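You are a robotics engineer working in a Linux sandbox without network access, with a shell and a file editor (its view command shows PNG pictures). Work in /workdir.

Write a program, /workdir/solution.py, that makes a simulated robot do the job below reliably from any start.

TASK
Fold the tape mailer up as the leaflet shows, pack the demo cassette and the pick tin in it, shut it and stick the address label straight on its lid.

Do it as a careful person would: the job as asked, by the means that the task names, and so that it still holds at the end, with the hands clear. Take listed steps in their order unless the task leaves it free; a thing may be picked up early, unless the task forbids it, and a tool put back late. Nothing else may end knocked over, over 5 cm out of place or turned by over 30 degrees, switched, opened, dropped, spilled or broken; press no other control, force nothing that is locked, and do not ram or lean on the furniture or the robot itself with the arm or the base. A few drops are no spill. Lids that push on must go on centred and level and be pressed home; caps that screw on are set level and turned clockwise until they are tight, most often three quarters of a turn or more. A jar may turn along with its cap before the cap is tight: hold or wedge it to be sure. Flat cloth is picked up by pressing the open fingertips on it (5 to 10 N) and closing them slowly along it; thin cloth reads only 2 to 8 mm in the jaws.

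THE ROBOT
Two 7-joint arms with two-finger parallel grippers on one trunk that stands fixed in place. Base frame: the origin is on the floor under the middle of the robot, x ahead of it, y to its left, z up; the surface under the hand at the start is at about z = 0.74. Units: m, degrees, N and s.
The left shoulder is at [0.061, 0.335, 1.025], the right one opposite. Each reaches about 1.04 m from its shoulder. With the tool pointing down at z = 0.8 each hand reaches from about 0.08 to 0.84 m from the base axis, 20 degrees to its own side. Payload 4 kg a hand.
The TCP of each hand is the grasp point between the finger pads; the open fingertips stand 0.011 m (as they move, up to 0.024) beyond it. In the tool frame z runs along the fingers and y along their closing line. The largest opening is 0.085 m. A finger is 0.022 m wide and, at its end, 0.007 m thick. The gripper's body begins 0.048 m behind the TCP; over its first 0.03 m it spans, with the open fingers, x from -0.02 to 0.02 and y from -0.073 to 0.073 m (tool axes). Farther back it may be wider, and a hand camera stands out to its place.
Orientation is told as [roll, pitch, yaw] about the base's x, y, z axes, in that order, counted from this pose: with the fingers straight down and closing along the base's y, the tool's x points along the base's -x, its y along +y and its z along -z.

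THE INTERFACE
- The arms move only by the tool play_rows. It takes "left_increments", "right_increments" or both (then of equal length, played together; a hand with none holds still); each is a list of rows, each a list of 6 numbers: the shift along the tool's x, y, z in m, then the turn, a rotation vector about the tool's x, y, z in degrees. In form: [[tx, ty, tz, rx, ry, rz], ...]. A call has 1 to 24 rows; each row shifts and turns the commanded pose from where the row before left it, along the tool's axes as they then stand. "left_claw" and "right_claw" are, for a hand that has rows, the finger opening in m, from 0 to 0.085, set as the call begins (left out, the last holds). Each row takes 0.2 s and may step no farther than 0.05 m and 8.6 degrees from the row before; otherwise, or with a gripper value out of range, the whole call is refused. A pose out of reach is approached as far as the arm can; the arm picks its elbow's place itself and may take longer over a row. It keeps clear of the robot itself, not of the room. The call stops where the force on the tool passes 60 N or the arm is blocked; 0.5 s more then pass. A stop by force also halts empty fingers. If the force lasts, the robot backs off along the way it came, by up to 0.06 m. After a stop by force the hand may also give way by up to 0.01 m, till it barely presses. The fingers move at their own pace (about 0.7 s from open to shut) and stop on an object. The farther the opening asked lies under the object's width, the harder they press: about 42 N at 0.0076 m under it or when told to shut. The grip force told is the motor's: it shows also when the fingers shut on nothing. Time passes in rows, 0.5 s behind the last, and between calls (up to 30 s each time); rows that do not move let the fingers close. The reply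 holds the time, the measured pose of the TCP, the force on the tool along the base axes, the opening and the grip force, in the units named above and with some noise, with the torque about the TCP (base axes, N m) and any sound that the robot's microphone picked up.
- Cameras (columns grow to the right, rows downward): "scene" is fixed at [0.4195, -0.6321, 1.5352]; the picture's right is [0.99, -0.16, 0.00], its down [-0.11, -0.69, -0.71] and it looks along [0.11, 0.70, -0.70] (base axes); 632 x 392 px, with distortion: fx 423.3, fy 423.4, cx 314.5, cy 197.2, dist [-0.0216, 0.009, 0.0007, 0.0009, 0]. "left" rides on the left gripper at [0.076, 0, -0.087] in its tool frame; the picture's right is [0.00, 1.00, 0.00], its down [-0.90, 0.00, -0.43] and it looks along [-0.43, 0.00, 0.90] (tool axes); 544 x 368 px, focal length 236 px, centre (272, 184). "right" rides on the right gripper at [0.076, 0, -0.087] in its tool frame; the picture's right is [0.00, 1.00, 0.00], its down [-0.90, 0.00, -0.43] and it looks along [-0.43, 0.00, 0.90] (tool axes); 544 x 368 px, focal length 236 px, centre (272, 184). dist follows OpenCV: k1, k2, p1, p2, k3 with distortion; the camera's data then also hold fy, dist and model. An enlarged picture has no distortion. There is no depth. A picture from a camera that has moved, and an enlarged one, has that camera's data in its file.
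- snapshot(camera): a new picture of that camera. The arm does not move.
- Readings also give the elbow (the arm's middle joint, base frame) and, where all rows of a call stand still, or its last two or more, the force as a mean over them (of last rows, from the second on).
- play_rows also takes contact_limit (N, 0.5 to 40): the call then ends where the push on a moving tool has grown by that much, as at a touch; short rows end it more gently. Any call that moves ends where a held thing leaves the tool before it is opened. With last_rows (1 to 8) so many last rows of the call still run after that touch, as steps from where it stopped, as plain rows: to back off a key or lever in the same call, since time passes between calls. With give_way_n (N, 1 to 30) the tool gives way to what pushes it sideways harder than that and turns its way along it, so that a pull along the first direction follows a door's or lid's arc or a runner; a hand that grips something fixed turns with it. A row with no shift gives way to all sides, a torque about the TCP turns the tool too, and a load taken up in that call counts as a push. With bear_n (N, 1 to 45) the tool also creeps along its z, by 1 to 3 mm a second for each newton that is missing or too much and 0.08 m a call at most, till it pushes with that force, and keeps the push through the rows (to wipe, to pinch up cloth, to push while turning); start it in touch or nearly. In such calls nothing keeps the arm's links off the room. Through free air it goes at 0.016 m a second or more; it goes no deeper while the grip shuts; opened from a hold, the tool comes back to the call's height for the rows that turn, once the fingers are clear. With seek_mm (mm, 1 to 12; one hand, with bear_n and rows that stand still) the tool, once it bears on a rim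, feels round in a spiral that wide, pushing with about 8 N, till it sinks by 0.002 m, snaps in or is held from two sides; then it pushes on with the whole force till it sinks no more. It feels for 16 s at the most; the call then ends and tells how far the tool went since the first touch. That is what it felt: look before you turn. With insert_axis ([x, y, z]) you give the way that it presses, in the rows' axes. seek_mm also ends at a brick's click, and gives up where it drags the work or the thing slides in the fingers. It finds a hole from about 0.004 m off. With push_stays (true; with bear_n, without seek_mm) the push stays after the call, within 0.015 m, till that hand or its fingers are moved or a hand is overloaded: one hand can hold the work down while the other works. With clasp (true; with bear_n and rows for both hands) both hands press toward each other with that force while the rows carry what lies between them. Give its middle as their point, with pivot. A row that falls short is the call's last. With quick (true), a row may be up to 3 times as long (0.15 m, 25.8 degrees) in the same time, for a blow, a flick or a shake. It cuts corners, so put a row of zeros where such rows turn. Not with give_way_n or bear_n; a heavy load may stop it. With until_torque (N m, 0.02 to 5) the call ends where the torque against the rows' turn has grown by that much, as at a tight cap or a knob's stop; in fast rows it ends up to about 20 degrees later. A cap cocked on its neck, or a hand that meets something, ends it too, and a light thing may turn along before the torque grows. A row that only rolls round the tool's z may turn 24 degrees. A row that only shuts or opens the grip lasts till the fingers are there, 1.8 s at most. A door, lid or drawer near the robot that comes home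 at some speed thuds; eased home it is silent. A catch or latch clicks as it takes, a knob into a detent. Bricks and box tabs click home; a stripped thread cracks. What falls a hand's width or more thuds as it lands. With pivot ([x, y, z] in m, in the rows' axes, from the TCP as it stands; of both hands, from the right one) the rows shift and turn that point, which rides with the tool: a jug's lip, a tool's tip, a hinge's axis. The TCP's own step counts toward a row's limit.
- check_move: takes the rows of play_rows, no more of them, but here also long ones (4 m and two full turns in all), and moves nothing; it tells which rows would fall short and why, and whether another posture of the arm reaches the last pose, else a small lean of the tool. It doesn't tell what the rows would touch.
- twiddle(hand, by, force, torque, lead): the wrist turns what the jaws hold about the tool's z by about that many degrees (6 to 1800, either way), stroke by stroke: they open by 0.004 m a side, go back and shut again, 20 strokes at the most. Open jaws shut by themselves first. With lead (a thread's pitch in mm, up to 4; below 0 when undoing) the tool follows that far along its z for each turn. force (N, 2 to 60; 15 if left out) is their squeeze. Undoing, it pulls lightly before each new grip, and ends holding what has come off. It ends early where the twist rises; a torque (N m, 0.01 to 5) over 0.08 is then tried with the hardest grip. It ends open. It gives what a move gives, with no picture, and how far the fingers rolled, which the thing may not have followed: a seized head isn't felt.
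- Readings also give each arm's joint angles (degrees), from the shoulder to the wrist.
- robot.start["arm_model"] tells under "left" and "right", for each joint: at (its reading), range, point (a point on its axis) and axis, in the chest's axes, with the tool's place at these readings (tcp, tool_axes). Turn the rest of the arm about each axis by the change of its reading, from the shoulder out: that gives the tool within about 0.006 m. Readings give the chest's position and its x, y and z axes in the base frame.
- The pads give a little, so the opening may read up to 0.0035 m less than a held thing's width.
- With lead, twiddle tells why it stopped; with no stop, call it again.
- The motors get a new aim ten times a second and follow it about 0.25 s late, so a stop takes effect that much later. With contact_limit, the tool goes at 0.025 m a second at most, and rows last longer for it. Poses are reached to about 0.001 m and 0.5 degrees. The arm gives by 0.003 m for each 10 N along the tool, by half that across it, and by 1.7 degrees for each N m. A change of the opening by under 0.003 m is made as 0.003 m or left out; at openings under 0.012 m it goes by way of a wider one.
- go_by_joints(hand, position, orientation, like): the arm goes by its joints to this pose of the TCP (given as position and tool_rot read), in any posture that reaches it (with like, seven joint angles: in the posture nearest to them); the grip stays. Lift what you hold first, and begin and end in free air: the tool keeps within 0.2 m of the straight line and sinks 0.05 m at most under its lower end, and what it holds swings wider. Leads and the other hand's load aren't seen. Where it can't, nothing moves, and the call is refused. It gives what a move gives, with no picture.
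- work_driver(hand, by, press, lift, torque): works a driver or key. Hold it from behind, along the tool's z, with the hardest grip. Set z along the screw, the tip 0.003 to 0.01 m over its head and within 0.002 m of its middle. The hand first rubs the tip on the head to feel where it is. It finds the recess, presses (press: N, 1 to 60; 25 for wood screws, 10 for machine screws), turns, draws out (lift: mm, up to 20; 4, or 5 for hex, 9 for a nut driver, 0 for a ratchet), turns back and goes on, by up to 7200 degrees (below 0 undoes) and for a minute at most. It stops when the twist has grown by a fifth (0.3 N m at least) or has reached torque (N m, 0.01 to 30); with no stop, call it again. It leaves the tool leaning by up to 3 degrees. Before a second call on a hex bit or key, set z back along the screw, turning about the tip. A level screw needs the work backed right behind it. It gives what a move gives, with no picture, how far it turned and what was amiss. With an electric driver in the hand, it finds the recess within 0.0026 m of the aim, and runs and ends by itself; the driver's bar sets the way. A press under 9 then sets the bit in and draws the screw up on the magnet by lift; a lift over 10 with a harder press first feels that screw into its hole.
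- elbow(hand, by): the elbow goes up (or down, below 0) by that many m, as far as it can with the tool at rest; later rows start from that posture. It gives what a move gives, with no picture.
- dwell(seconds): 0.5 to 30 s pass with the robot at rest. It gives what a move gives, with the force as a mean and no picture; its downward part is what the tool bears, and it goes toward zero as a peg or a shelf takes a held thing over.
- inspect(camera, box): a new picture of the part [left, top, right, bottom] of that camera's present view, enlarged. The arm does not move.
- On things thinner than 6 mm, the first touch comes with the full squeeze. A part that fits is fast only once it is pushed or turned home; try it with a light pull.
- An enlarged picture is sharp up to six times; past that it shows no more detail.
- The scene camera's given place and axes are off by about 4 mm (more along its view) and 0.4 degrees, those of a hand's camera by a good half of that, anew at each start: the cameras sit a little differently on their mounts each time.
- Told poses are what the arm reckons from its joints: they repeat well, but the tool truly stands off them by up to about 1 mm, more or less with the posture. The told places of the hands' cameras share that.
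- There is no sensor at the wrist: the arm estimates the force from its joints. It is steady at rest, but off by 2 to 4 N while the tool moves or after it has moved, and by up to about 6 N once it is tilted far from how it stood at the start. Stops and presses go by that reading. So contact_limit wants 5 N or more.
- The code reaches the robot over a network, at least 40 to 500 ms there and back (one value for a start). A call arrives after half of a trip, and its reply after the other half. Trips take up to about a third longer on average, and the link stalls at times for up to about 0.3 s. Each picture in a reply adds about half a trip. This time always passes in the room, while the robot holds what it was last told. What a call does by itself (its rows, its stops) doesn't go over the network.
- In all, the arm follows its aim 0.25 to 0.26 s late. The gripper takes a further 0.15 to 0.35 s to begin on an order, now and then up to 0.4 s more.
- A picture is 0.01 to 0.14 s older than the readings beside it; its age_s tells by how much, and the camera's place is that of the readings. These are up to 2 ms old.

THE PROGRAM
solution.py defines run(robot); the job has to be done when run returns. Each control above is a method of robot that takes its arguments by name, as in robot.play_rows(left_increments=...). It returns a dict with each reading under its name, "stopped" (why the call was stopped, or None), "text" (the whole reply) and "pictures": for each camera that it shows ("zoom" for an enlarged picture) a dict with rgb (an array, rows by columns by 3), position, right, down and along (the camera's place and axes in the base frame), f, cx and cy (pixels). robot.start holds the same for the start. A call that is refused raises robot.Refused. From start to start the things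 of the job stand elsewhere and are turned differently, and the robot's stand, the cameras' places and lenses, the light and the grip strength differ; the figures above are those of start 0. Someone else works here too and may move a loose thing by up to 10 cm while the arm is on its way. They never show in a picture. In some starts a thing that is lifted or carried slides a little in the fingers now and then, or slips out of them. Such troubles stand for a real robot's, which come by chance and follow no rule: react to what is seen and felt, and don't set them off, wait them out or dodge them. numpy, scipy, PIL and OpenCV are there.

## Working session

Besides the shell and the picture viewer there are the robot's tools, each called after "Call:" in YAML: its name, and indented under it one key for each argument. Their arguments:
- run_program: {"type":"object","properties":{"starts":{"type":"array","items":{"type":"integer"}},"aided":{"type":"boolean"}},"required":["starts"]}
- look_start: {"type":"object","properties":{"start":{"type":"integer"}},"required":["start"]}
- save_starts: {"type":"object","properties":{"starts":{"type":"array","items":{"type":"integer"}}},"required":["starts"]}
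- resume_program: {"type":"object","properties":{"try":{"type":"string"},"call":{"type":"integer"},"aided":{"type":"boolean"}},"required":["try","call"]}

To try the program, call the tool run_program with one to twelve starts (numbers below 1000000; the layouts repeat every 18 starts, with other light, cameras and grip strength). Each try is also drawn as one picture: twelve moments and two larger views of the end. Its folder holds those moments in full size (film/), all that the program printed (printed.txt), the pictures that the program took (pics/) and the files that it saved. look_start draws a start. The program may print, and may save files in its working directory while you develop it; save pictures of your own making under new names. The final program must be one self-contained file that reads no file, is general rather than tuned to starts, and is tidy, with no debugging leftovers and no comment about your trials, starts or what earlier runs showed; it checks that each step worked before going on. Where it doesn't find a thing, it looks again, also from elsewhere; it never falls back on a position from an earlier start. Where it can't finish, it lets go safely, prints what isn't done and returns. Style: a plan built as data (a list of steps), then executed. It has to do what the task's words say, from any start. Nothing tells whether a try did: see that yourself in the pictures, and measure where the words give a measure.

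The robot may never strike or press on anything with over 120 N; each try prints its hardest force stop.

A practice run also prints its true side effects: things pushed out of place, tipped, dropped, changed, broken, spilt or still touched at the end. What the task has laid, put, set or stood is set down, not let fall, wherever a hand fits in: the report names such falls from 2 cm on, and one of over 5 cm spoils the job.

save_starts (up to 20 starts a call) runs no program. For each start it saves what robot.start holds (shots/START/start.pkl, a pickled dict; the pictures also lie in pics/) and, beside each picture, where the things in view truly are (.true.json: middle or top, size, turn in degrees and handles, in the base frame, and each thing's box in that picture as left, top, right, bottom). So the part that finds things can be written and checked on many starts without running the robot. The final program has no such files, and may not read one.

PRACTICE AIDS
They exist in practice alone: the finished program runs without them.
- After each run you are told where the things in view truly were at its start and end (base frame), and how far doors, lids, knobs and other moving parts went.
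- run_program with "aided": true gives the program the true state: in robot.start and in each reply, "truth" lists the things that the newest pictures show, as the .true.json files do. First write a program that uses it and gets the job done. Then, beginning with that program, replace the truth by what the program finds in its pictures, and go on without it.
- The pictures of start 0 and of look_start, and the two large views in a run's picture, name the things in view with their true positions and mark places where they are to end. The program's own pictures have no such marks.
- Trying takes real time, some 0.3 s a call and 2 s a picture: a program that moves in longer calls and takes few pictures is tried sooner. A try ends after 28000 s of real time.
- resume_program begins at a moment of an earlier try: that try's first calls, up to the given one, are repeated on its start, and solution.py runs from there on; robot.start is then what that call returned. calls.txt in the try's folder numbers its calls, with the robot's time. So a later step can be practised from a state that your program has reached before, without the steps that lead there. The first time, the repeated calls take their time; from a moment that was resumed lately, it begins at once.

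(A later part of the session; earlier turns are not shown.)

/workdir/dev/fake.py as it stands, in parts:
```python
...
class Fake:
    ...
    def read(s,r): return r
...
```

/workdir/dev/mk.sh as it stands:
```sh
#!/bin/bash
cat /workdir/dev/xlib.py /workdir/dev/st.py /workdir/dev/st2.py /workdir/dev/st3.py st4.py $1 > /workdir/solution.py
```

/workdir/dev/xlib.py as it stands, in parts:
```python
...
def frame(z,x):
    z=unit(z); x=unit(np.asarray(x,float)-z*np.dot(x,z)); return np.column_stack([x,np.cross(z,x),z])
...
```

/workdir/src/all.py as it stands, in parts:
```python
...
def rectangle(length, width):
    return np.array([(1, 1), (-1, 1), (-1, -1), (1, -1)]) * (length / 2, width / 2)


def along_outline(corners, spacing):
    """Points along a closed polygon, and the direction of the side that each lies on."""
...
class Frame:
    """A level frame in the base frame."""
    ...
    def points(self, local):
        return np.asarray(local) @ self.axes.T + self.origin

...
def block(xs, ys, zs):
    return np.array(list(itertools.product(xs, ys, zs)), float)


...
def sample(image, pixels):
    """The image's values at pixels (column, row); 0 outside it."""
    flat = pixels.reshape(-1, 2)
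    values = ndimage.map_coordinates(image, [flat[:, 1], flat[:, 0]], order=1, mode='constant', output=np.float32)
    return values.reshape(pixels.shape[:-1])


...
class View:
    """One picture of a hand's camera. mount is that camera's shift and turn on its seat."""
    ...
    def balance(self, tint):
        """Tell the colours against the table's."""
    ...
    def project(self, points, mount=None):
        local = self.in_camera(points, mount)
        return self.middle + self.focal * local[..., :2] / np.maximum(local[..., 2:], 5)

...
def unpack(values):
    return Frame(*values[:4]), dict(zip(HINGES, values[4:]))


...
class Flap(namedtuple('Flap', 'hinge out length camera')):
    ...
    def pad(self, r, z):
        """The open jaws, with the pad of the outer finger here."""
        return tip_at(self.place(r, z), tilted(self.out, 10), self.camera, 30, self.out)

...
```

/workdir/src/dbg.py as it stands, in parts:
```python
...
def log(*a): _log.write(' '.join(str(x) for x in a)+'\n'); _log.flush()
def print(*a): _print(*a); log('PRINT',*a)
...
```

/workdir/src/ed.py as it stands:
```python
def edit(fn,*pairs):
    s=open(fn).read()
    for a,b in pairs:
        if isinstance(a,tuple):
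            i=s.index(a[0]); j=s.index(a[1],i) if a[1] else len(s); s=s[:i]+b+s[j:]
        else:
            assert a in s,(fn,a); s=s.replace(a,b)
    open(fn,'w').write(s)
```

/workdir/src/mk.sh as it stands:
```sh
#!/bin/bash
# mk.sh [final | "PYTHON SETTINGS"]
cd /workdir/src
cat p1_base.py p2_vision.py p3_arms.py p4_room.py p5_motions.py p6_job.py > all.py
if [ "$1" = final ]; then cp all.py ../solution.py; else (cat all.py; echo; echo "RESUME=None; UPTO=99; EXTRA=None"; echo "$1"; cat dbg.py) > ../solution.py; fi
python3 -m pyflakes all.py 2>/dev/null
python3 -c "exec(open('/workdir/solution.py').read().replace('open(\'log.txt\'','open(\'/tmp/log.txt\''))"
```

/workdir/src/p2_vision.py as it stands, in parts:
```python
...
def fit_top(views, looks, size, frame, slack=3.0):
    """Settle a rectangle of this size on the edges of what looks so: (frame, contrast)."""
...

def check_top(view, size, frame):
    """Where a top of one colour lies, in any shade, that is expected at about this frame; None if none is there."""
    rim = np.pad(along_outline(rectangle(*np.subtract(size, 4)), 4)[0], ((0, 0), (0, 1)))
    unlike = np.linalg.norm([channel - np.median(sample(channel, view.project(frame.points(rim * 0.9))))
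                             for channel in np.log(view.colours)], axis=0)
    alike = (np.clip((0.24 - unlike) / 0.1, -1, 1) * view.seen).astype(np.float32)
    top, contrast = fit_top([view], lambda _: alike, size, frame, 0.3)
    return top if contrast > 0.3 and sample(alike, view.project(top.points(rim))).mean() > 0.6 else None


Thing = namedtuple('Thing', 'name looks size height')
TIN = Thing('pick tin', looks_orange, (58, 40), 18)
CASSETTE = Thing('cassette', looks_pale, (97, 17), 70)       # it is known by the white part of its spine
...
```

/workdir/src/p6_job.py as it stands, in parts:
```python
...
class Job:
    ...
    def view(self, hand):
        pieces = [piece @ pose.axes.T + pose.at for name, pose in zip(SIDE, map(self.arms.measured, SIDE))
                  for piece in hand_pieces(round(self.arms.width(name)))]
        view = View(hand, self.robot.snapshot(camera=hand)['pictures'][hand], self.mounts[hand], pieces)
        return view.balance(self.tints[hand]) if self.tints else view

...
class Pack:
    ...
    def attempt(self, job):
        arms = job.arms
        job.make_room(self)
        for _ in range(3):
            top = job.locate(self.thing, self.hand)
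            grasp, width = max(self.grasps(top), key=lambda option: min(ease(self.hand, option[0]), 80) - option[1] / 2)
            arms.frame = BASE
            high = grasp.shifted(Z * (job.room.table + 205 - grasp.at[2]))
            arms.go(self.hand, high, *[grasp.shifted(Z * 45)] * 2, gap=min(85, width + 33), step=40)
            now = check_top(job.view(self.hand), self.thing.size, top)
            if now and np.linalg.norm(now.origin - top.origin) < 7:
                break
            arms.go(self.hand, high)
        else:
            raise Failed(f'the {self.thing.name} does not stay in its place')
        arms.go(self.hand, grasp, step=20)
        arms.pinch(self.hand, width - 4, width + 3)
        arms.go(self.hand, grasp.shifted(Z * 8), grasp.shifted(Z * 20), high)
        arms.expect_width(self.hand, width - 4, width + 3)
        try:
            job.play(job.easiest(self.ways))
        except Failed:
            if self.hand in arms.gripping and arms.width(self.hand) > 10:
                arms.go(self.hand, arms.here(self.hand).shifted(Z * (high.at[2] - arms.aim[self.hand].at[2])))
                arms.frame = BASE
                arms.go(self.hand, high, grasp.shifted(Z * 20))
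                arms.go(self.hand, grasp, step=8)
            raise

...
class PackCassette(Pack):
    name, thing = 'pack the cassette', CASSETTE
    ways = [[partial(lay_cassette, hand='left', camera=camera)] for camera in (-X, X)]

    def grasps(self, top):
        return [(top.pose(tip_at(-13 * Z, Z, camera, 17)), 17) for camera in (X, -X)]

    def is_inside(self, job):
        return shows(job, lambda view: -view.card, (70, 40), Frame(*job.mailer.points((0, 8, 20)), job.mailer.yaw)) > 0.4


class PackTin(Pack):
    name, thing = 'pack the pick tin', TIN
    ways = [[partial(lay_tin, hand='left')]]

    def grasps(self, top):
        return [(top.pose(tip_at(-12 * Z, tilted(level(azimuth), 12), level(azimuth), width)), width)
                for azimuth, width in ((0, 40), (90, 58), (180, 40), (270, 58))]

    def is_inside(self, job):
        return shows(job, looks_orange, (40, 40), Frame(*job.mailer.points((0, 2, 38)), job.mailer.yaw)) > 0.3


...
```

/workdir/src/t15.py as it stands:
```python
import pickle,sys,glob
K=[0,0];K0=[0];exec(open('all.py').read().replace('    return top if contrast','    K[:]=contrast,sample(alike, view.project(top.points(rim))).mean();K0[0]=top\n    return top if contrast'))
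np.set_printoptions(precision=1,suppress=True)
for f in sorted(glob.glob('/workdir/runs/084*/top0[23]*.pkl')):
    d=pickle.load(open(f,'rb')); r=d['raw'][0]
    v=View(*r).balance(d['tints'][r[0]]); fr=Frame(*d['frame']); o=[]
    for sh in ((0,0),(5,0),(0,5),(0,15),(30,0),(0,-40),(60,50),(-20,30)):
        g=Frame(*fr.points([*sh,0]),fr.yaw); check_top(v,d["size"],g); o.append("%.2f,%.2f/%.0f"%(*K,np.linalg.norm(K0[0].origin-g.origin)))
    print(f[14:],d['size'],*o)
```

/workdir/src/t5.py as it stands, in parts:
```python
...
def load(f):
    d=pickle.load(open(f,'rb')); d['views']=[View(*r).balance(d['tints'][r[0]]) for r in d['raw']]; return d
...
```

```bash
cd /workdir/src; python3 t15.py; cat t13.py; cat t14.py; cat ../dev/S
```

```text
084_start41/top024.pkl (97, 17) 0.86,0.99/0 0.86,0.99/5 0.04,-0.62/2 0.11,-0.45/1 0.87,0.91/30 0.41,0.67/16 0.13,-0.55/4 0.03,-0.18/9
084_start41/top027.pkl (58, 40) 0.55,0.07/3 0.54,0.04/6 0.56,0.06/8 0.13,-0.62/0 0.14,-0.48/4 0.40,0.46/7 0.38,0.95/10 0.07,-0.05/7
084_start41/top039.pkl (80, 56) 0.78,0.82/5 0.78,0.83/10 0.06,-0.45/0 0.08,-0.23/1 0.07,-0.45/7 0.09,-0.07/8 0.01,-0.41/5 0.04,-0.36/2
084_start44/top026.pkl (97, 17) 0.75,0.85/1 0.73,0.81/3 0.08,-0.57/2 0.30,-0.32/1 0.54,0.58/1 0.25,-0.32/2 0.16,0.36/8 0.46,0.19/45
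084_start44/top028.pkl (97, 17) 0.71,0.81/1 0.71,0.76/3 0.04,-0.58/1 0.30,-0.38/2 0.52,0.53/1 0.23,-0.15/9 0.18,0.29/11 0.44,0.19/32
084_start44/top030.pkl (97, 17) 0.74,0.83/1 0.72,0.79/3 0.08,-0.52/1 0.30,-0.34/1 0.54,0.58/1 0.24,-0.27/3 0.16,0.28/9 0.24,0.28/6
084_start44/top033.pkl (97, 17) 0.73,0.83/1 0.71,0.78/3 0.07,-0.47/1 0.29,-0.36/1 0.53,0.51/0 0.28,-0.18/10 0.18,0.26/13 0.48,0.20/45
084_start44/top035.pkl (97, 17) 0.76,0.89/1 0.74,0.84/2 0.06,-0.53/1 0.30,-0.35/1 0.55,0.58/1 0.27,-0.17/10 0.17,0.43/7 0.44,0.12/45
084_start44/top037.pkl (97, 17) 0.72,0.79/1 0.71,0.74/3 0.07,-0.58/0 0.30,-0.34/3 0.53,0.50/0 0.18,-0.37/10 0.18,0.25/14 0.25,0.34/8
084_start49/top026.pkl (97, 17) 0.87,0.97/1 0.86,0.97/4 0.06,-0.55/2 0.18,-0.33/3 0.59,0.50/1 0.45,0.14/6 0.11,-0.39/3 0.10,-0.38/10
084_start49/top029.pkl (58, 40) 0.46,-0.25/3 0.45,-0.09/3 0.46,-0.03/8 0.09,-0.72/1 0.16,-0.34/2 0.33,0.29/5 0.23,0.76/5 0.13,0.24/18
import pickle,sys
exec(open('all.py').read())
from PIL import Image
ims=[]
for f in sys.argv[1:]:
    d=pickle.load(open('/workdir/runs/'+f,'rb'))
    for r in d['raw']:
        v=View(*r).balance(d['tints'][r[0]]); fr=Frame(*d['frame'])
        im=np.ascontiguousarray(r[1]['rgb']).copy()
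        p=v.project(fr.points(np.pad(rectangle(*d['size']),((0,0),(0,1)))))
        cv2.polylines(im,[np.round(p*8).astype(np.int32)],True,(255,0,0),1,shift=3)
        m=(looks_pale(v) if d['size'][0]>60 else looks_orange(v))*127+127
        ims.append(np.vstack([im,np.repeat(m.astype(np.uint8)[...,None],3,2)]))
Image.fromarray(np.hstack(ims)).save('/tmp/a.png')
import pickle,sys,glob
exec(open('all.py').read())
np.set_printoptions(precision=2,suppress=True,linewidth=200)
done=set()
for f in sorted(glob.glob('/workdir/runs/0[78]*/look*.pkl')):
    s=f.split('/')[3].split('_')[1]
    if s in done or int(f[-7:-4])>5: continue
    d=pickle.load(open(f,'rb'))
    if d['tag']!='survey': continue
    done.add(s); T=d['truth']
    views=[View(*r).balance(d['tints'][r[0]]) for r in d['raw']]
    def fr(n): t=T[n]; return Frame(t['centre'][0]*1000,t['centre'][1]*1000,t['foot_top_z'][1]*1000,t['yaw'])
    print(s,[T[n]['size'] for n in('pick tin','order board')] if len(done)==1 else '')
    for nm,pts in (('tin',fr('pick tin').points(block(np.linspace(-22,22,9),(-14,-11,11,14),[0]))),('wood',fr('pick tin').points(np.pad(along_outline(rectangle(58+50,40+24),4)[0],((0,0),(0,1)),constant_values=-18)))):
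        o=[]
        for v in views:
            p=v.project(pts); ok=sample(v.seen,p)>.9
            if ok.mean()>.9: o.append('%3.0f %.2f %.2f'%tuple(np.median(sample(i,p)[ok]) for i in(v.colours[0],v.warm,v.orange)))
        print('  %4s'%nm,' | '.join(o))
#!/bin/bash
# short logs: S [runno] [start]
n=$(ls -td /workdir/runs/*|head -1|xargs basename|cut -d_ -f1)
for d in $(ls -dv /workdir/runs/${1:-$n}_start${2:-*}); do echo "== $(basename $d)"; python3 - $d/log.txt <<'P'
import sys,re
out=''
for l in open(sys.argv[1]):
    l=re.sub(' +',' ',l.strip()).replace('[ ','[').replace(' ]',']')
    if l.startswith('STEP'): w=l.split(); out+='\n%s@%s'%(w[1],w[-2]); continue
    if l.startswith('give'): out+=' g'+l[7:] if '-v' in sys.argv else ''; continue
    if l.startswith(('glance','width','hold','survey','ARMS')): continue
    if l.startswith('play'): c=float(l.split()[-1]); out+=' COST%.1f'%c if c>.6 else ''; continue
    if l.startswith('look'):
        q=float(re.search(r' q([\d.]+)',l)[1]); f=[x for x in re.findall(r'\S+=\S+',l) if not re.search('top|inner',x) and not(re.search(r'E=-?[012]/',x))]
        f=[x for x in f if not re.match(r'[LR]\w+E=\d+/(8[4-9]|9.)',x)]
        out+=' <'+('q%.2f '%q if q<.7 else '')+' '.join(x.replace('/?','') for x in f)+'>'; continue
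    if l.startswith('slide'): out+=' >'+str([round(float(x)) for x in re.findall(r'-?[\d.]+',l)][:2]+[round(float(l.split()[-1]))]); continue
    if l.startswith('TEXT'): out+=' '+('click' if 'heard: click' in l else 'left-tool' if 'held thing' in l else '!'+l[5:130]); continue
    if l.startswith('find'): out+=' '+re.sub(r'#\d+ (pick |address )?','-',re.sub(r'\[[^]]*\] -?\d+ err','',l)); continue
    out+=' | '+l[:110]
print(out.strip())
P
done
```

```bash
cd /workdir/src; python3 t13.py 084_start41/top027.pkl 084_start49/top029.pkl
```

```text
(no output)
```

View /tmp/a.png

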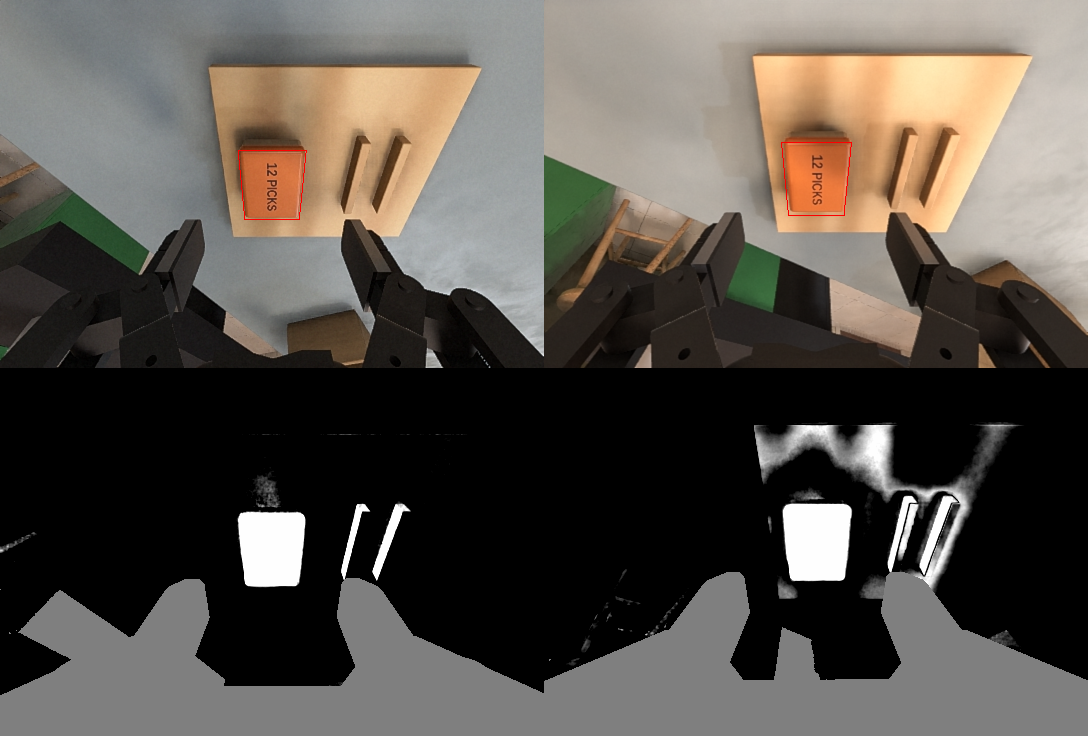

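```bash
cd /workdir/src; cat > t16.py <<'E'
import pickle,sys,glob
exec(open('all.py').read())
import matplotlib; matplotlib.use('Agg'); import matplotlib.pyplot as plt
done=set(); A={'tin':[],'wood':[],'card':[]}
for f in sorted(glob.glob('/workdir/runs/0[78]*/look*.pkl')):
    s=f.split('/')[3].split('_')[1]
    if s in done or int(f[-7:-4])>5: continue
    d=pickle.load(open(f,'rb'))
    if d['tag']!='survey': continue
    done.add(s); T=d['truth']
    views=[View(*r).balance(d['tints'][r[0]]) for r in d['raw']]
    def fr(n): t=T[n]; return Frame(t['centre'][0]*1000,t['centre'][1]*1000,t['foot_top_z'][1]*1000,t['yaw'])
    for nm,pts in (('tin',fr('pick tin').points(block(np.linspace(-22,22,9),(-14,-11,11,14),[0]))),('wood',fr('order board').points(np.pad(along_outline(rectangle(*(np.array(T['order board']['size'][:2])*1000-16)),14)[0],((0,0),(0,1))))),
        ('card',unpack(d['values'])[0].points(block(np.linspace(-60,60,5),np.linspace(-80,200,9),[2])))):
        for v in views:
            p=v.project(pts); ok=sample(v.seen,p)>.9
            if ok.mean()>.9:
                A[nm]+=np.column_stack([sample(i,p)[ok] for i in(*v.colours,v.warm,v.orange)]).tolist()
print(done)
fig,ax=plt.subplots(1,3,figsize=(16,6))
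for nm,c in (('wood','g'),('card','b'),('tin','r')):
    a=np.array(A[nm]); gb=a[:,3]*.6-a[:,4]*.27
    ax[0].plot(a[:,1],a[:,4],c+'.',ms=2); ax[1].plot(a[:,1],gb,c+'.',ms=2); ax[2].plot(gb,a[:,4],c+'.',ms=2)
ax[0].set_title('orange vs G');ax[1].set_title('log G/B vs G');ax[2].set_title('orange vs logG/B')
plt.tight_layout();plt.savefig('/tmp/a.png',dpi=80)
E
python3 t16.py
```

```text
Traceback (most recent call last):
  File "/workdir/src/t16.py", line 3, in <module>
    import matplotlib; matplotlib.use('Agg'); import matplotlib.pyplot as plt
    ^^^^^^^^^^^^^^^^^
ModuleNotFoundError: No module named 'matplotlib'
```

View /tmp/a.png

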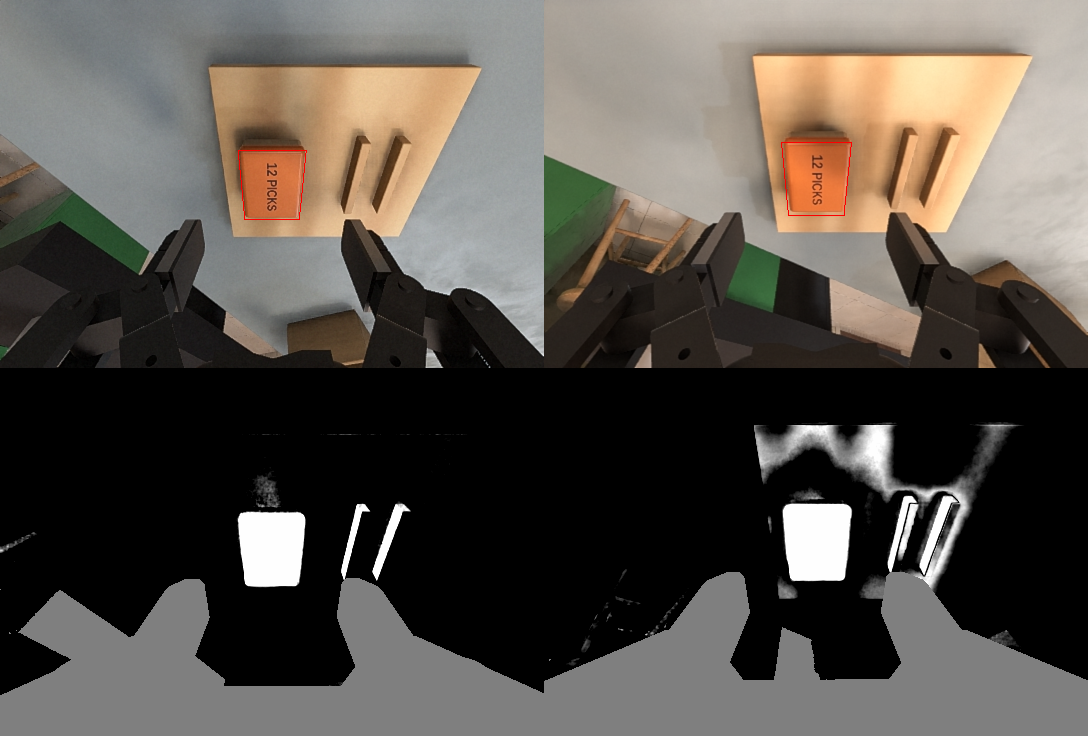

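```bash
cd /workdir/src; nproc; python3 - <<'E'
s=open('t16.py').read()
s=s.replace("import matplotlib; matplotlib.use('Agg'); import matplotlib.pyplot as plt\n","")
s=s[:s.index('fig,ax')]+'''
def plot(f,xr,yr):
    im=np.full((420,420,3),255,np.uint8)
    for k in range(11): cv2.line(im,(k*42,0),(k*42,420),(225,225,225)); cv2.line(im,(0,k*42),(420,k*42),(225,225,225))
    for nm,c in (('wood',(0,160,0)),('card',(255,0,0)),('tin',(0,0,255))):
        a=np.array(A[nm]); x,y=f(a)
        for i,j in zip((x-xr[0])/(xr[1]-xr[0])*420,420-(y-yr[0])/(yr[1]-yr[0])*420): cv2.circle(im,(int(i),int(j)),1,c,-1)
    cv2.putText(im,f'{xr} {yr}',(5,15),0,.45,(0,0,0)); cv2.rectangle(im,(0,0),(419,419),0); return im
gb=lambda a:a[:,3]*.6-a[:,4]*.27
cv2.imwrite('/tmp/a.png',np.hstack([plot(lambda a:(a[:,1],a[:,4]),(0,300),(-.5,3.5)),plot(lambda a:(a[:,1],gb(a)),(0,300),(0,1)),plot(lambda a:(gb(a),a[:,4]),(0,1),(-.5,3.5))]))
'''
open('t16.py','w').write(s)
E
python3 t16.py
```

```text
2
{'start38', 'start49', 'start41', 'start9', 'start44'}
```

View /tmp/a.png

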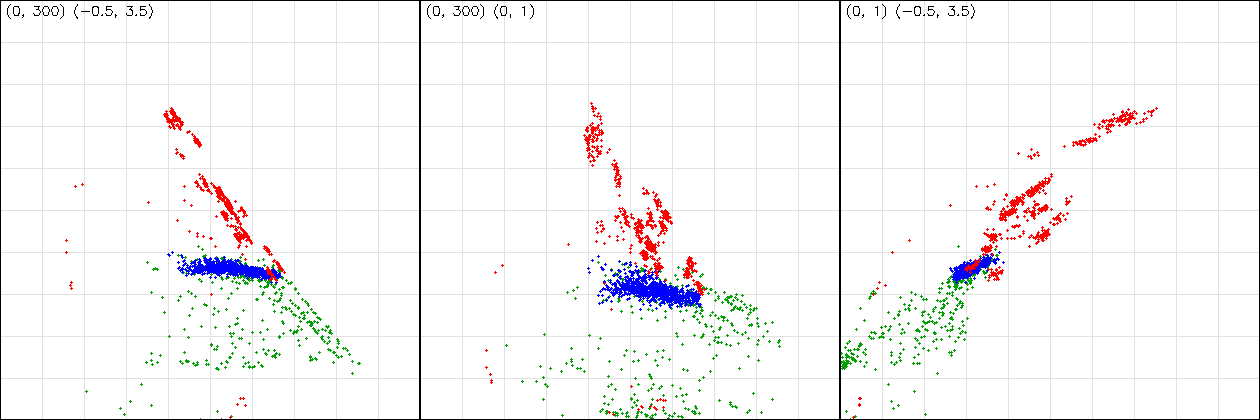

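```bash
cd /workdir/src; python3 - <<'E'
from ed import edit
edit('p2_vision.py',
("""    rim = np.pad(along_outline(rectangle(*np.subtract(size, 4)), 4)[0], ((0, 0), (0, 1)))
    unlike = np.linalg.norm([channel - np.median(sample(channel, view.project(frame.points(rim * 0.9))))
                             for channel in np.log(view.colours)], axis=0)
""","""    rim = np.pad(along_outline(rectangle(*np.subtract(size, min(size) / 4)), 4)[0], ((0, 0), (0, 1)))
    logs = np.log(view.colours)
    logs -= np.median([sample(channel, view.project(frame.points(rim * 0.9))) for channel in logs], axis=1)[:, None, None]
    unlike = np.linalg.norm(logs - 0.35 * logs.mean(axis=0), axis=0)
"""))
E
./mk.sh "UPTO=99"; python3 t15.py
```

```text
084_start41/top024.pkl (97, 17) 0.89,1.00/0 0.89,1.00/5 0.07,-0.52/4 0.14,-0.28/1 0.60,0.57/4 0.44,0.86/30 0.08,-0.45/4 0.07,-0.07/6
084_start41/top027.pkl (58, 40) 0.59,0.44/2 0.60,0.43/5 0.58,0.42/7 0.32,0.02/9 0.16,-0.26/4 0.22,0.78/4 0.23,1.00/3 0.16,0.49/35
084_start41/top039.pkl (80, 56) 0.73,0.65/6 0.79,0.68/11 0.79,0.47/8 0.41,0.42/8 0.06,-0.55/10 0.09,0.04/6 0.01,-0.38/5 0.04,-0.34/6
084_start44/top026.pkl (97, 17) 0.81,0.98/1 0.77,0.92/3 0.08,-0.39/2 0.33,-0.15/3 0.60,0.76/1 0.15,-0.21/4 0.14,0.26/15 0.25,0.51/6
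084_start44/top028.pkl (97, 17) 0.81,0.96/1 0.78,0.93/3 0.04,-0.43/3 0.33,-0.14/3 0.60,0.81/2 0.17,-0.04/8 0.16,0.32/12 0.48,0.66/45
084_start44/top030.pkl (97, 17) 0.82,0.97/1 0.78,0.92/4 0.10,-0.37/2 0.34,-0.16/3 0.59,0.73/1 0.15,-0.21/3 0.00,0.32/11 0.24,0.52/5
084_start44/top033.pkl (97, 17) 0.81,0.97/1 0.78,0.91/3 0.07,-0.35/1 0.34,-0.18/3 0.60,0.73/1 0.20,-0.11/8 0.17,0.33/13 0.25,0.50/6
084_start44/top035.pkl (97, 17) 0.82,0.98/0 0.78,0.92/3 0.07,-0.30/1 0.33,-0.14/3 0.60,0.80/2 0.19,-0.09/8 0.14,0.29/14 0.25,0.49/5
084_start44/top037.pkl (97, 17) 0.80,0.96/1 0.77,0.91/3 0.06,-0.40/0 0.34,-0.11/3 0.60,0.75/1 0.36,0.49/13 -0.00,0.32/8 0.24,0.43/4
084_start49/top026.pkl (97, 17) 0.91,1.00/1 0.91,1.00/5 0.10,-0.41/2 0.18,-0.18/3 0.59,0.54/1 0.38,0.44/3 0.09,-0.28/3 0.08,-0.16/31
084_start49/top029.pkl (58, 40) 0.50,0.64/3 0.50,0.66/2 0.61,0.79/6 0.46,0.33/16 0.16,-0.27/2 0.31,0.72/7 0.31,0.99/5 0.07,-0.01/3
```

```bash
cd /workdir/src; python3 - <<'E'
from ed import edit
edit('p2_vision.py',
(("def check_top(view, size, frame):","Thing = namedtuple("),'''def check_top(view, size, frame, looks=None):
    """Where a top lies that is expected at about this frame; None if none is there. Unless its looks
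    are given, it may have any one colour, for white turns grey in the hand's shadow."""
    rim = np.pad(along_outline(rectangle(*np.subtract(size, 4)), 4)[0], ((0, 0), (0, 1)))
    unlike = np.linalg.norm([channel - np.median(sample(channel, view.project(frame.points(rim * 0.9))))
                             for channel in np.log(view.colours)], axis=0)
    alike = looks(view) if looks else (np.clip((0.24 - unlike) / 0.1, -1, 1) * view.seen).astype(np.float32)
    top, contrast = fit_top([view], lambda _: alike, size, frame, 0.3)
    return top if contrast > 0.3 and sample(alike, view.project(top.points(rim))).mean() > 0.6 else None


'''))
edit('p6_job.py',
("check_top(job.view(self.hand), self.thing.size, top)","check_top(job.view(self.hand), self.thing.size, top, self.looks)"),
("name, thing = 'pack the cassette', CASSETTE","name, thing, looks = 'pack the cassette', CASSETTE, None"),
("name, thing = 'pack the pick tin', TIN","name, thing, looks = 'pack the pick tin', TIN, staticmethod(looks_orange)"))
E
grep -n -A14 "def check_top" p2_vision.py; cat ed.py; ./mk.sh "UPTO=99"; sed -i 's/check_top(v,d\["size"\],g)/check_top(v,d["size"],g,looks_orange if d["size"][0]<60 else None)/' t15.py; python3 t15.py | grep "58, 40"; cat sim.py
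```

```text
139:def check_top(view, size, frame, looks=None):
140-    """Where a top lies that is expected at about this frame; None if none is there. Unless its looks
141-    are given, it may have any one colour, for white turns grey in the hand's shadow."""
142-    rim = np.pad(along_outline(rectangle(*np.subtract(size, 4)), 4)[0], ((0, 0), (0, 1)))
143-    unlike = np.linalg.norm([channel - np.median(sample(channel, view.project(frame.points(rim * 0.9))))
144-                             for channel in np.log(view.colours)], axis=0)
145-    alike = looks(view) if looks else (np.clip((0.24 - unlike) / 0.1, -1, 1) * view.seen).astype(np.float32)
146-    top, contrast = fit_top([view], lambda _: alike, size, frame, 0.3)
147-    return top if contrast > 0.3 and sample(alike, view.project(top.points(rim))).mean() > 0.6 else None
148-
149-
150-Thing = namedtuple('Thing', 'name looks size height')
151-TIN = Thing('pick tin', looks_orange, (58, 40), 18)
152-CASSETTE = Thing('cassette', looks_pale, (97, 17), 70)       # it is known by the white part of its spine
153-LABEL = Thing('address label', looks_pale, (80, 56), 76)     # on its feeder
def edit(fn,*pairs):
    s=open(fn).read()
    for a,b in pairs:
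        if isinstance(a,tuple):
            i=s.index(a[0]); j=s.index(a[1],i) if a[1] else len(s); s=s[:i]+b+s[j:]
        else:
            assert a in s,(fn,a); s=s.replace(a,b)
    open(fn,'w').write(s)
084_start41/top027.pkl (58, 40) 0.90,1.00/3 0.90,1.00/2 0.90,1.00/6 0.90,1.00/15 0.90,1.00/27 0.00,-0.83/6 0.00,-1.00/0 0.00,-0.40/13
084_start49/top029.pkl (58, 40) 0.92,1.00/3 0.92,1.00/2 0.92,1.00/6 0.92,1.00/16 0.92,1.00/27 0.14,0.09/6 0.00,-1.00/12 0.03,-0.33/11
# offline dry run of the plan: ideal outcomes, true kinematics, fine collision model
import sys,pickle,inspect,time,glob
exec(open('/workdir/src/all.py').read())
sys.path.insert(0,'/workdir/dev'); import col
np.set_printoptions(precision=0,suppress=True,linewidth=200)
class Kin:
    def __init__(s,m,chest=(0,0,1.0247)):
        s.at=np.array(m['at']); s.rng=np.array(m['range']); s.pt=np.array(m['point'])+chest; s.ax=np.array([unit(a) for a in m['axis']])
        s.tcp=np.array(m['tcp'])+chest; s.R=Rotation.from_matrix(np.array(m['tool_axes']).T).as_matrix()
    def fk(s,q):
        Rs=Rotation.from_rotvec(s.ax*np.radians(q-s.at)[:,None]).as_matrix()
        R=np.eye(3); t=np.zeros(3); P=[];A=[]
        for i in range(7):
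            P.append(R@s.pt[i]+t); A.append(R@s.ax[i]); t=t+R@(s.pt[i]-Rs[i]@s.pt[i]); R=R@Rs[i]
        return R@s.tcp+t,R@s.R,np.array(P),np.array(A)
    def ik(s,p,R,q0,centre=0.15,it=14):
        q=np.array(q0,float); mid=s.rng.mean(1); half=(s.rng[:,1]-s.rng[:,0])/2
        for i in range(it):
            pc,Rc,P,A=s.fk(q); e=np.r_[p-pc,.3*Rotation.from_matrix(R@Rc.T).as_rotvec()]
            if np.abs(e).max()<3e-4 and i>3: break
            J=np.vstack([np.cross(A,pc-P).T,.3*A.T]); Ji=J.T@np.linalg.inv(J@J.T+1e-4*np.eye(6)); dq=Ji@e
            if i<it-5: dq+=(np.eye(7)-Ji@J)@(-centre*((q-mid)/half)**5)
            dq*=min(1,.3/max(np.abs(dq).max(),1e-9)); q=np.clip(q+np.degrees(dq),s.rng[:,0],s.rng[:,1])
        return q,np.abs(e).max()
def fine(g): return [thinned(c,5) for c in col.hand(g)]
fine=lru_cache(None)(fine)
def card_cloud(frame,folds):
    out={}
    for (n,p),ax,o in zip(PANELS.items(),*panel_poses(frame,folds)):
        if n not in _PC: _PC[n]=col._poly(p.outline,3.5)[:,:2]
        out[n]=_PC[n]@ax[:,:2].T+o
    return out
_PC={}
def sh(h): return h.replace('left ','L').replace('right ','R').replace(' wall','').replace('wall ','').replace(' ear','E')
class Fake:
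    class Refused(Exception): pass
    def __init__(s,start,verbose):
        s.start=dict(start); s.r=dict(start); s.kin={h:Kin(start['arm_model'][h]) for h in SIDE}; s.q={h:np.array(start[h+'_joint angles']) for h in SIDE}
        s.pose={}; s.gap=dict.fromkeys(SIDE,85); s.v=verbose; s.job=None; s.n=0; s.t=0; s.worst={}
        for h in SIDE:
            s.pose[h]=Pose(np.array(start[h+'_position'])*1000,Rotation.from_euler('xyz',start[h+'_tool_rot'],degrees=True).as_matrix()*(-1,1,-1))
    def reply(s):
        r={'stopped':None,'text':'click','time_s':s.t}
        for h in SIDE:
            r[h+'_position']=s.pose[h].at/1000; r[h+'_tool_rot']=Rotation.from_matrix(s.pose[h].axes*(-1,1,-1)).as_euler('xyz',degrees=True)
            r[h+'_finger_gap']=s.gap[h]/1000; r[h+'_force']=[0,0,0]; r[h+'_joint angles']=s.q[h]
        return r
    def dwell(s,seconds): s.t+=seconds; return s.reply()
    def bad(s,k,v,where):
        if k not in s.worst or v<s.worst[k][0]: s.worst[k]=(v,where)
    def play_rows(s,**k):
        s.n+=1; job=s.job; hs=[h for h in SIDE if h+'_increments' in k]; N=len(k[hs[0]+'_increments']); s.t+=.2*N+.7
        fr=[f for f in inspect.stack(0) if f.function not in('play_rows','follow','move','go','jaws','pinch','press','relax')][0]; where='%s:%d'%(fr.function,fr.lineno)
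        for h in hs:
            if h+'_claw' in k: s.gap[h]=k[h+'_claw']*1000
        near={}
        if job.mailer is not None:
            cl=card_cloud(job.mailer,job.folds); names=np.concatenate([[n]*len(c) for n,c in cl.items()]); tree=spatial.cKDTree(np.vstack(list(cl.values())))
        for i in range(N):
            for h in hs:
                r=np.array(k[h+'_increments'][i]); assert np.linalg.norm(r[:3])<=.05 and np.linalg.norm(r[3:])<=8.6
                p=s.pose[h]; s.pose[h]=p=Pose(p.at+p.axes@r[:3]*1000,p.axes@Rotation.from_rotvec(r[3:],degrees=True).as_matrix())
                s.q[h],e=s.kin[h].ik(p.at/1000,p.axes,s.q[h])
                if e>.002: s.q[h],e=s.kin[h].ik(p.at/1000,p.axes,s.q[h],it=60)
                s.bad('ik',-e*1000,where+' '+h[0]+str(s.q[h]))
                L=np.linalg.norm(p.backed(WRIST).at-SHOULDER[h]); s.bad('far',730.5-L,where); s.bad('near',L-260,where)
                F,P=(c@p.axes.T+p.at for c in fine(round(s.gap[h]))); C=np.vstack([F,P])
                if job.room is not None:
                    ii=[np.clip(np.round((v-g[0])/6),0,len(g)-1).astype(int) for v,g in zip((C-Z*job.room.table).T,(Room.XS,Room.YS,Room.ZS))]
                    if fr.function not in('attempt','let_go') : s.bad('room',float(job.room.distance[ii[0],ii[1],ii[2]].min()),where)
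                if s.v and job.mailer is not None and fr.function not in ('slide',):
                    for tag,c in(('f',F),('H',P)):
                        d,j=tree.query(c,distance_upper_bound=12); m=np.isfinite(d)
                        for dd,jj in zip(d[m],j[m]): kk=tag+':'+sh(names[jj]); near[kk]=min(near.get(kk,99),dd-1.2)
            a,b=(np.vstack(fine(round(s.gap[h])))@s.pose[h].axes.T+s.pose[h].at for h in SIDE)
            if i%2==0 or i==N-1: s.bad('hands',min(60,spatial.cKDTree(a).query(b[::2],distance_upper_bound=60)[0].min()),where)
        if s.v and near and (s.v>1 or fr.function in('views_from','let_go','take','hover','hold_down','hold_corner','attempt','square_walls')): print('     ',where,hs,' '.join('%s=%.0f'%kv for kv in near.items()))
        return s.reply()
def dry(run,k0=1,verbose=0,k1=99):
    global find_thing,fit_top,shows
    num=int(run.split('start')[1])%18
    start=pickle.load(open('/workdir/shots/%d/start.pkl'%num,'rb')); R=Fake(start,verbose); job=Job(R); R.job=job
    st=pickle.load(open('/workdir/runs/%s/state%02d.pkl'%(run,k0),'rb'))
    job.arms.press=lambda hand,pose,depth,creep=0,step=8:Hands.press(job.arms,hand,pose,0)
    job.arms.hold=job.arms.press
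    job.view=lambda hand:None; job.glance=lambda:None
    job.arms.expect_width=lambda hand,a,b:R.gap.update({hand:(a+b)/2}) or job.arms.note(R.reply())
    job.arms.give=lambda hand:np.array([0,0,3.5])
    def look(hoped=None):
        job.folds.update(hoped or {})
        if hoped: 
            for n in('front','back'):
                if n in hoped:
                    for h in SIDE: job.folds[f'{h} {n} ear']=-8
        for back in (10,90)[:1+bool(hoped)]: job.views_of_mailer(back)
    job.look=look
    find_thing=lambda views,thing,*a:(job.things[thing],1); fit_top=lambda views,looks,size,top,*a:(top,1); shows=lambda *a:1
    joints={h:start[f'{h}_joint angles'][6] for h in SIDE}
    for az in(172,90,0): job.views_from({h:tip_at((430,200*s,1060),Z,level(-s*np.sign(joints[h])*az)) for h,s in SIDE.items()})
    job.arms.frame=BASE; job.arms.move({h:[Pose(*p)] for h,p in st['aim'].items()})
    job.believe(st['values']); job.things={t:Frame(*v) for t,v in zip((TIN,CASSETTE,LABEL),st['things'])}
    job.room=Room.__new__(Room); job.room.__dict__.update(pickle.load(open(st['room'] if st['room'][0]=='/' else '/workdir/runs/%s/room.pkl'%run,'rb'))); job.room.distance=job.room.distance.astype(np.float32)
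    sl=job.slide; pl=job.play; notes=[]
    def slide(goal): notes.append('>(%.0f %.0f %.0f)'%(*goal.origin[:2],goal.yaw)); sl(goal)
    def play(m): notes.append('c%.2f'%job.cost(Rehearsal(m,job.folds,{h:job.mailer.local(p) for h,p in job.arms.aim.items()}))); pl(m)
    job.slide=slide; job.play=play
    print('==',run,'edge',job.room.edge)
    for k,step in list(enumerate(PLAN))[k0:k1+1]:
        R.worst={}; notes.clear(); t0=time.time()
        if verbose: print(k,step.name)
        try: carry_out(job,step)
        except Failed as e: print('FAILED',e)
        lim={'ik':-2,'far':0.6,'near':3,'room':8,'hands':12}
        w=' '.join('%s=%.0f@%s'%(n,v,wh) for n,(v,wh) in R.worst.items() if v<lim[n])
        print(' %2d'%k,*notes,w)
    print('  calls',R.n,'t %.0f'%R.t)
if __name__=='__main__':
    for r in sys.argv[2:]: dry(r,verbose=int(sys.argv[1]))
```

```bash
cd /workdir/src; python3 - <<'E'
from ed import edit
edit('sim.py',("global find_thing,fit_top,shows","global find_thing,fit_top,shows,check_top"),("shows=lambda *a:1","shows=lambda *a:1; check_top=lambda view,size,top,*a:top"))
E
time python3 sim.py 0 084_start41
```

```text
== 084_start41 edge 303.0
  1 c0.61 
  2 c0.68 
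  3 >(616 84 106) c0.12 
  4 c0.10 
  5 >(412 48 82) c0.06 
  6 c0.08 hands=7@<lambda>:84
  7 >(412 120 90) c0.08 
  8 c0.11 hands=6@<lambda>:84
  9 c0.01 
 10 c0.01 
 11 c0.08 
 12 >(532 60 98) c0.03 
 13 c0.03 
 14 c0.09 
 15 c0.55 room=-3@peel_label:1259
  calls 279 t 537
real	0m12.568s
user	0m13.052s
sys	0m0.316s
```

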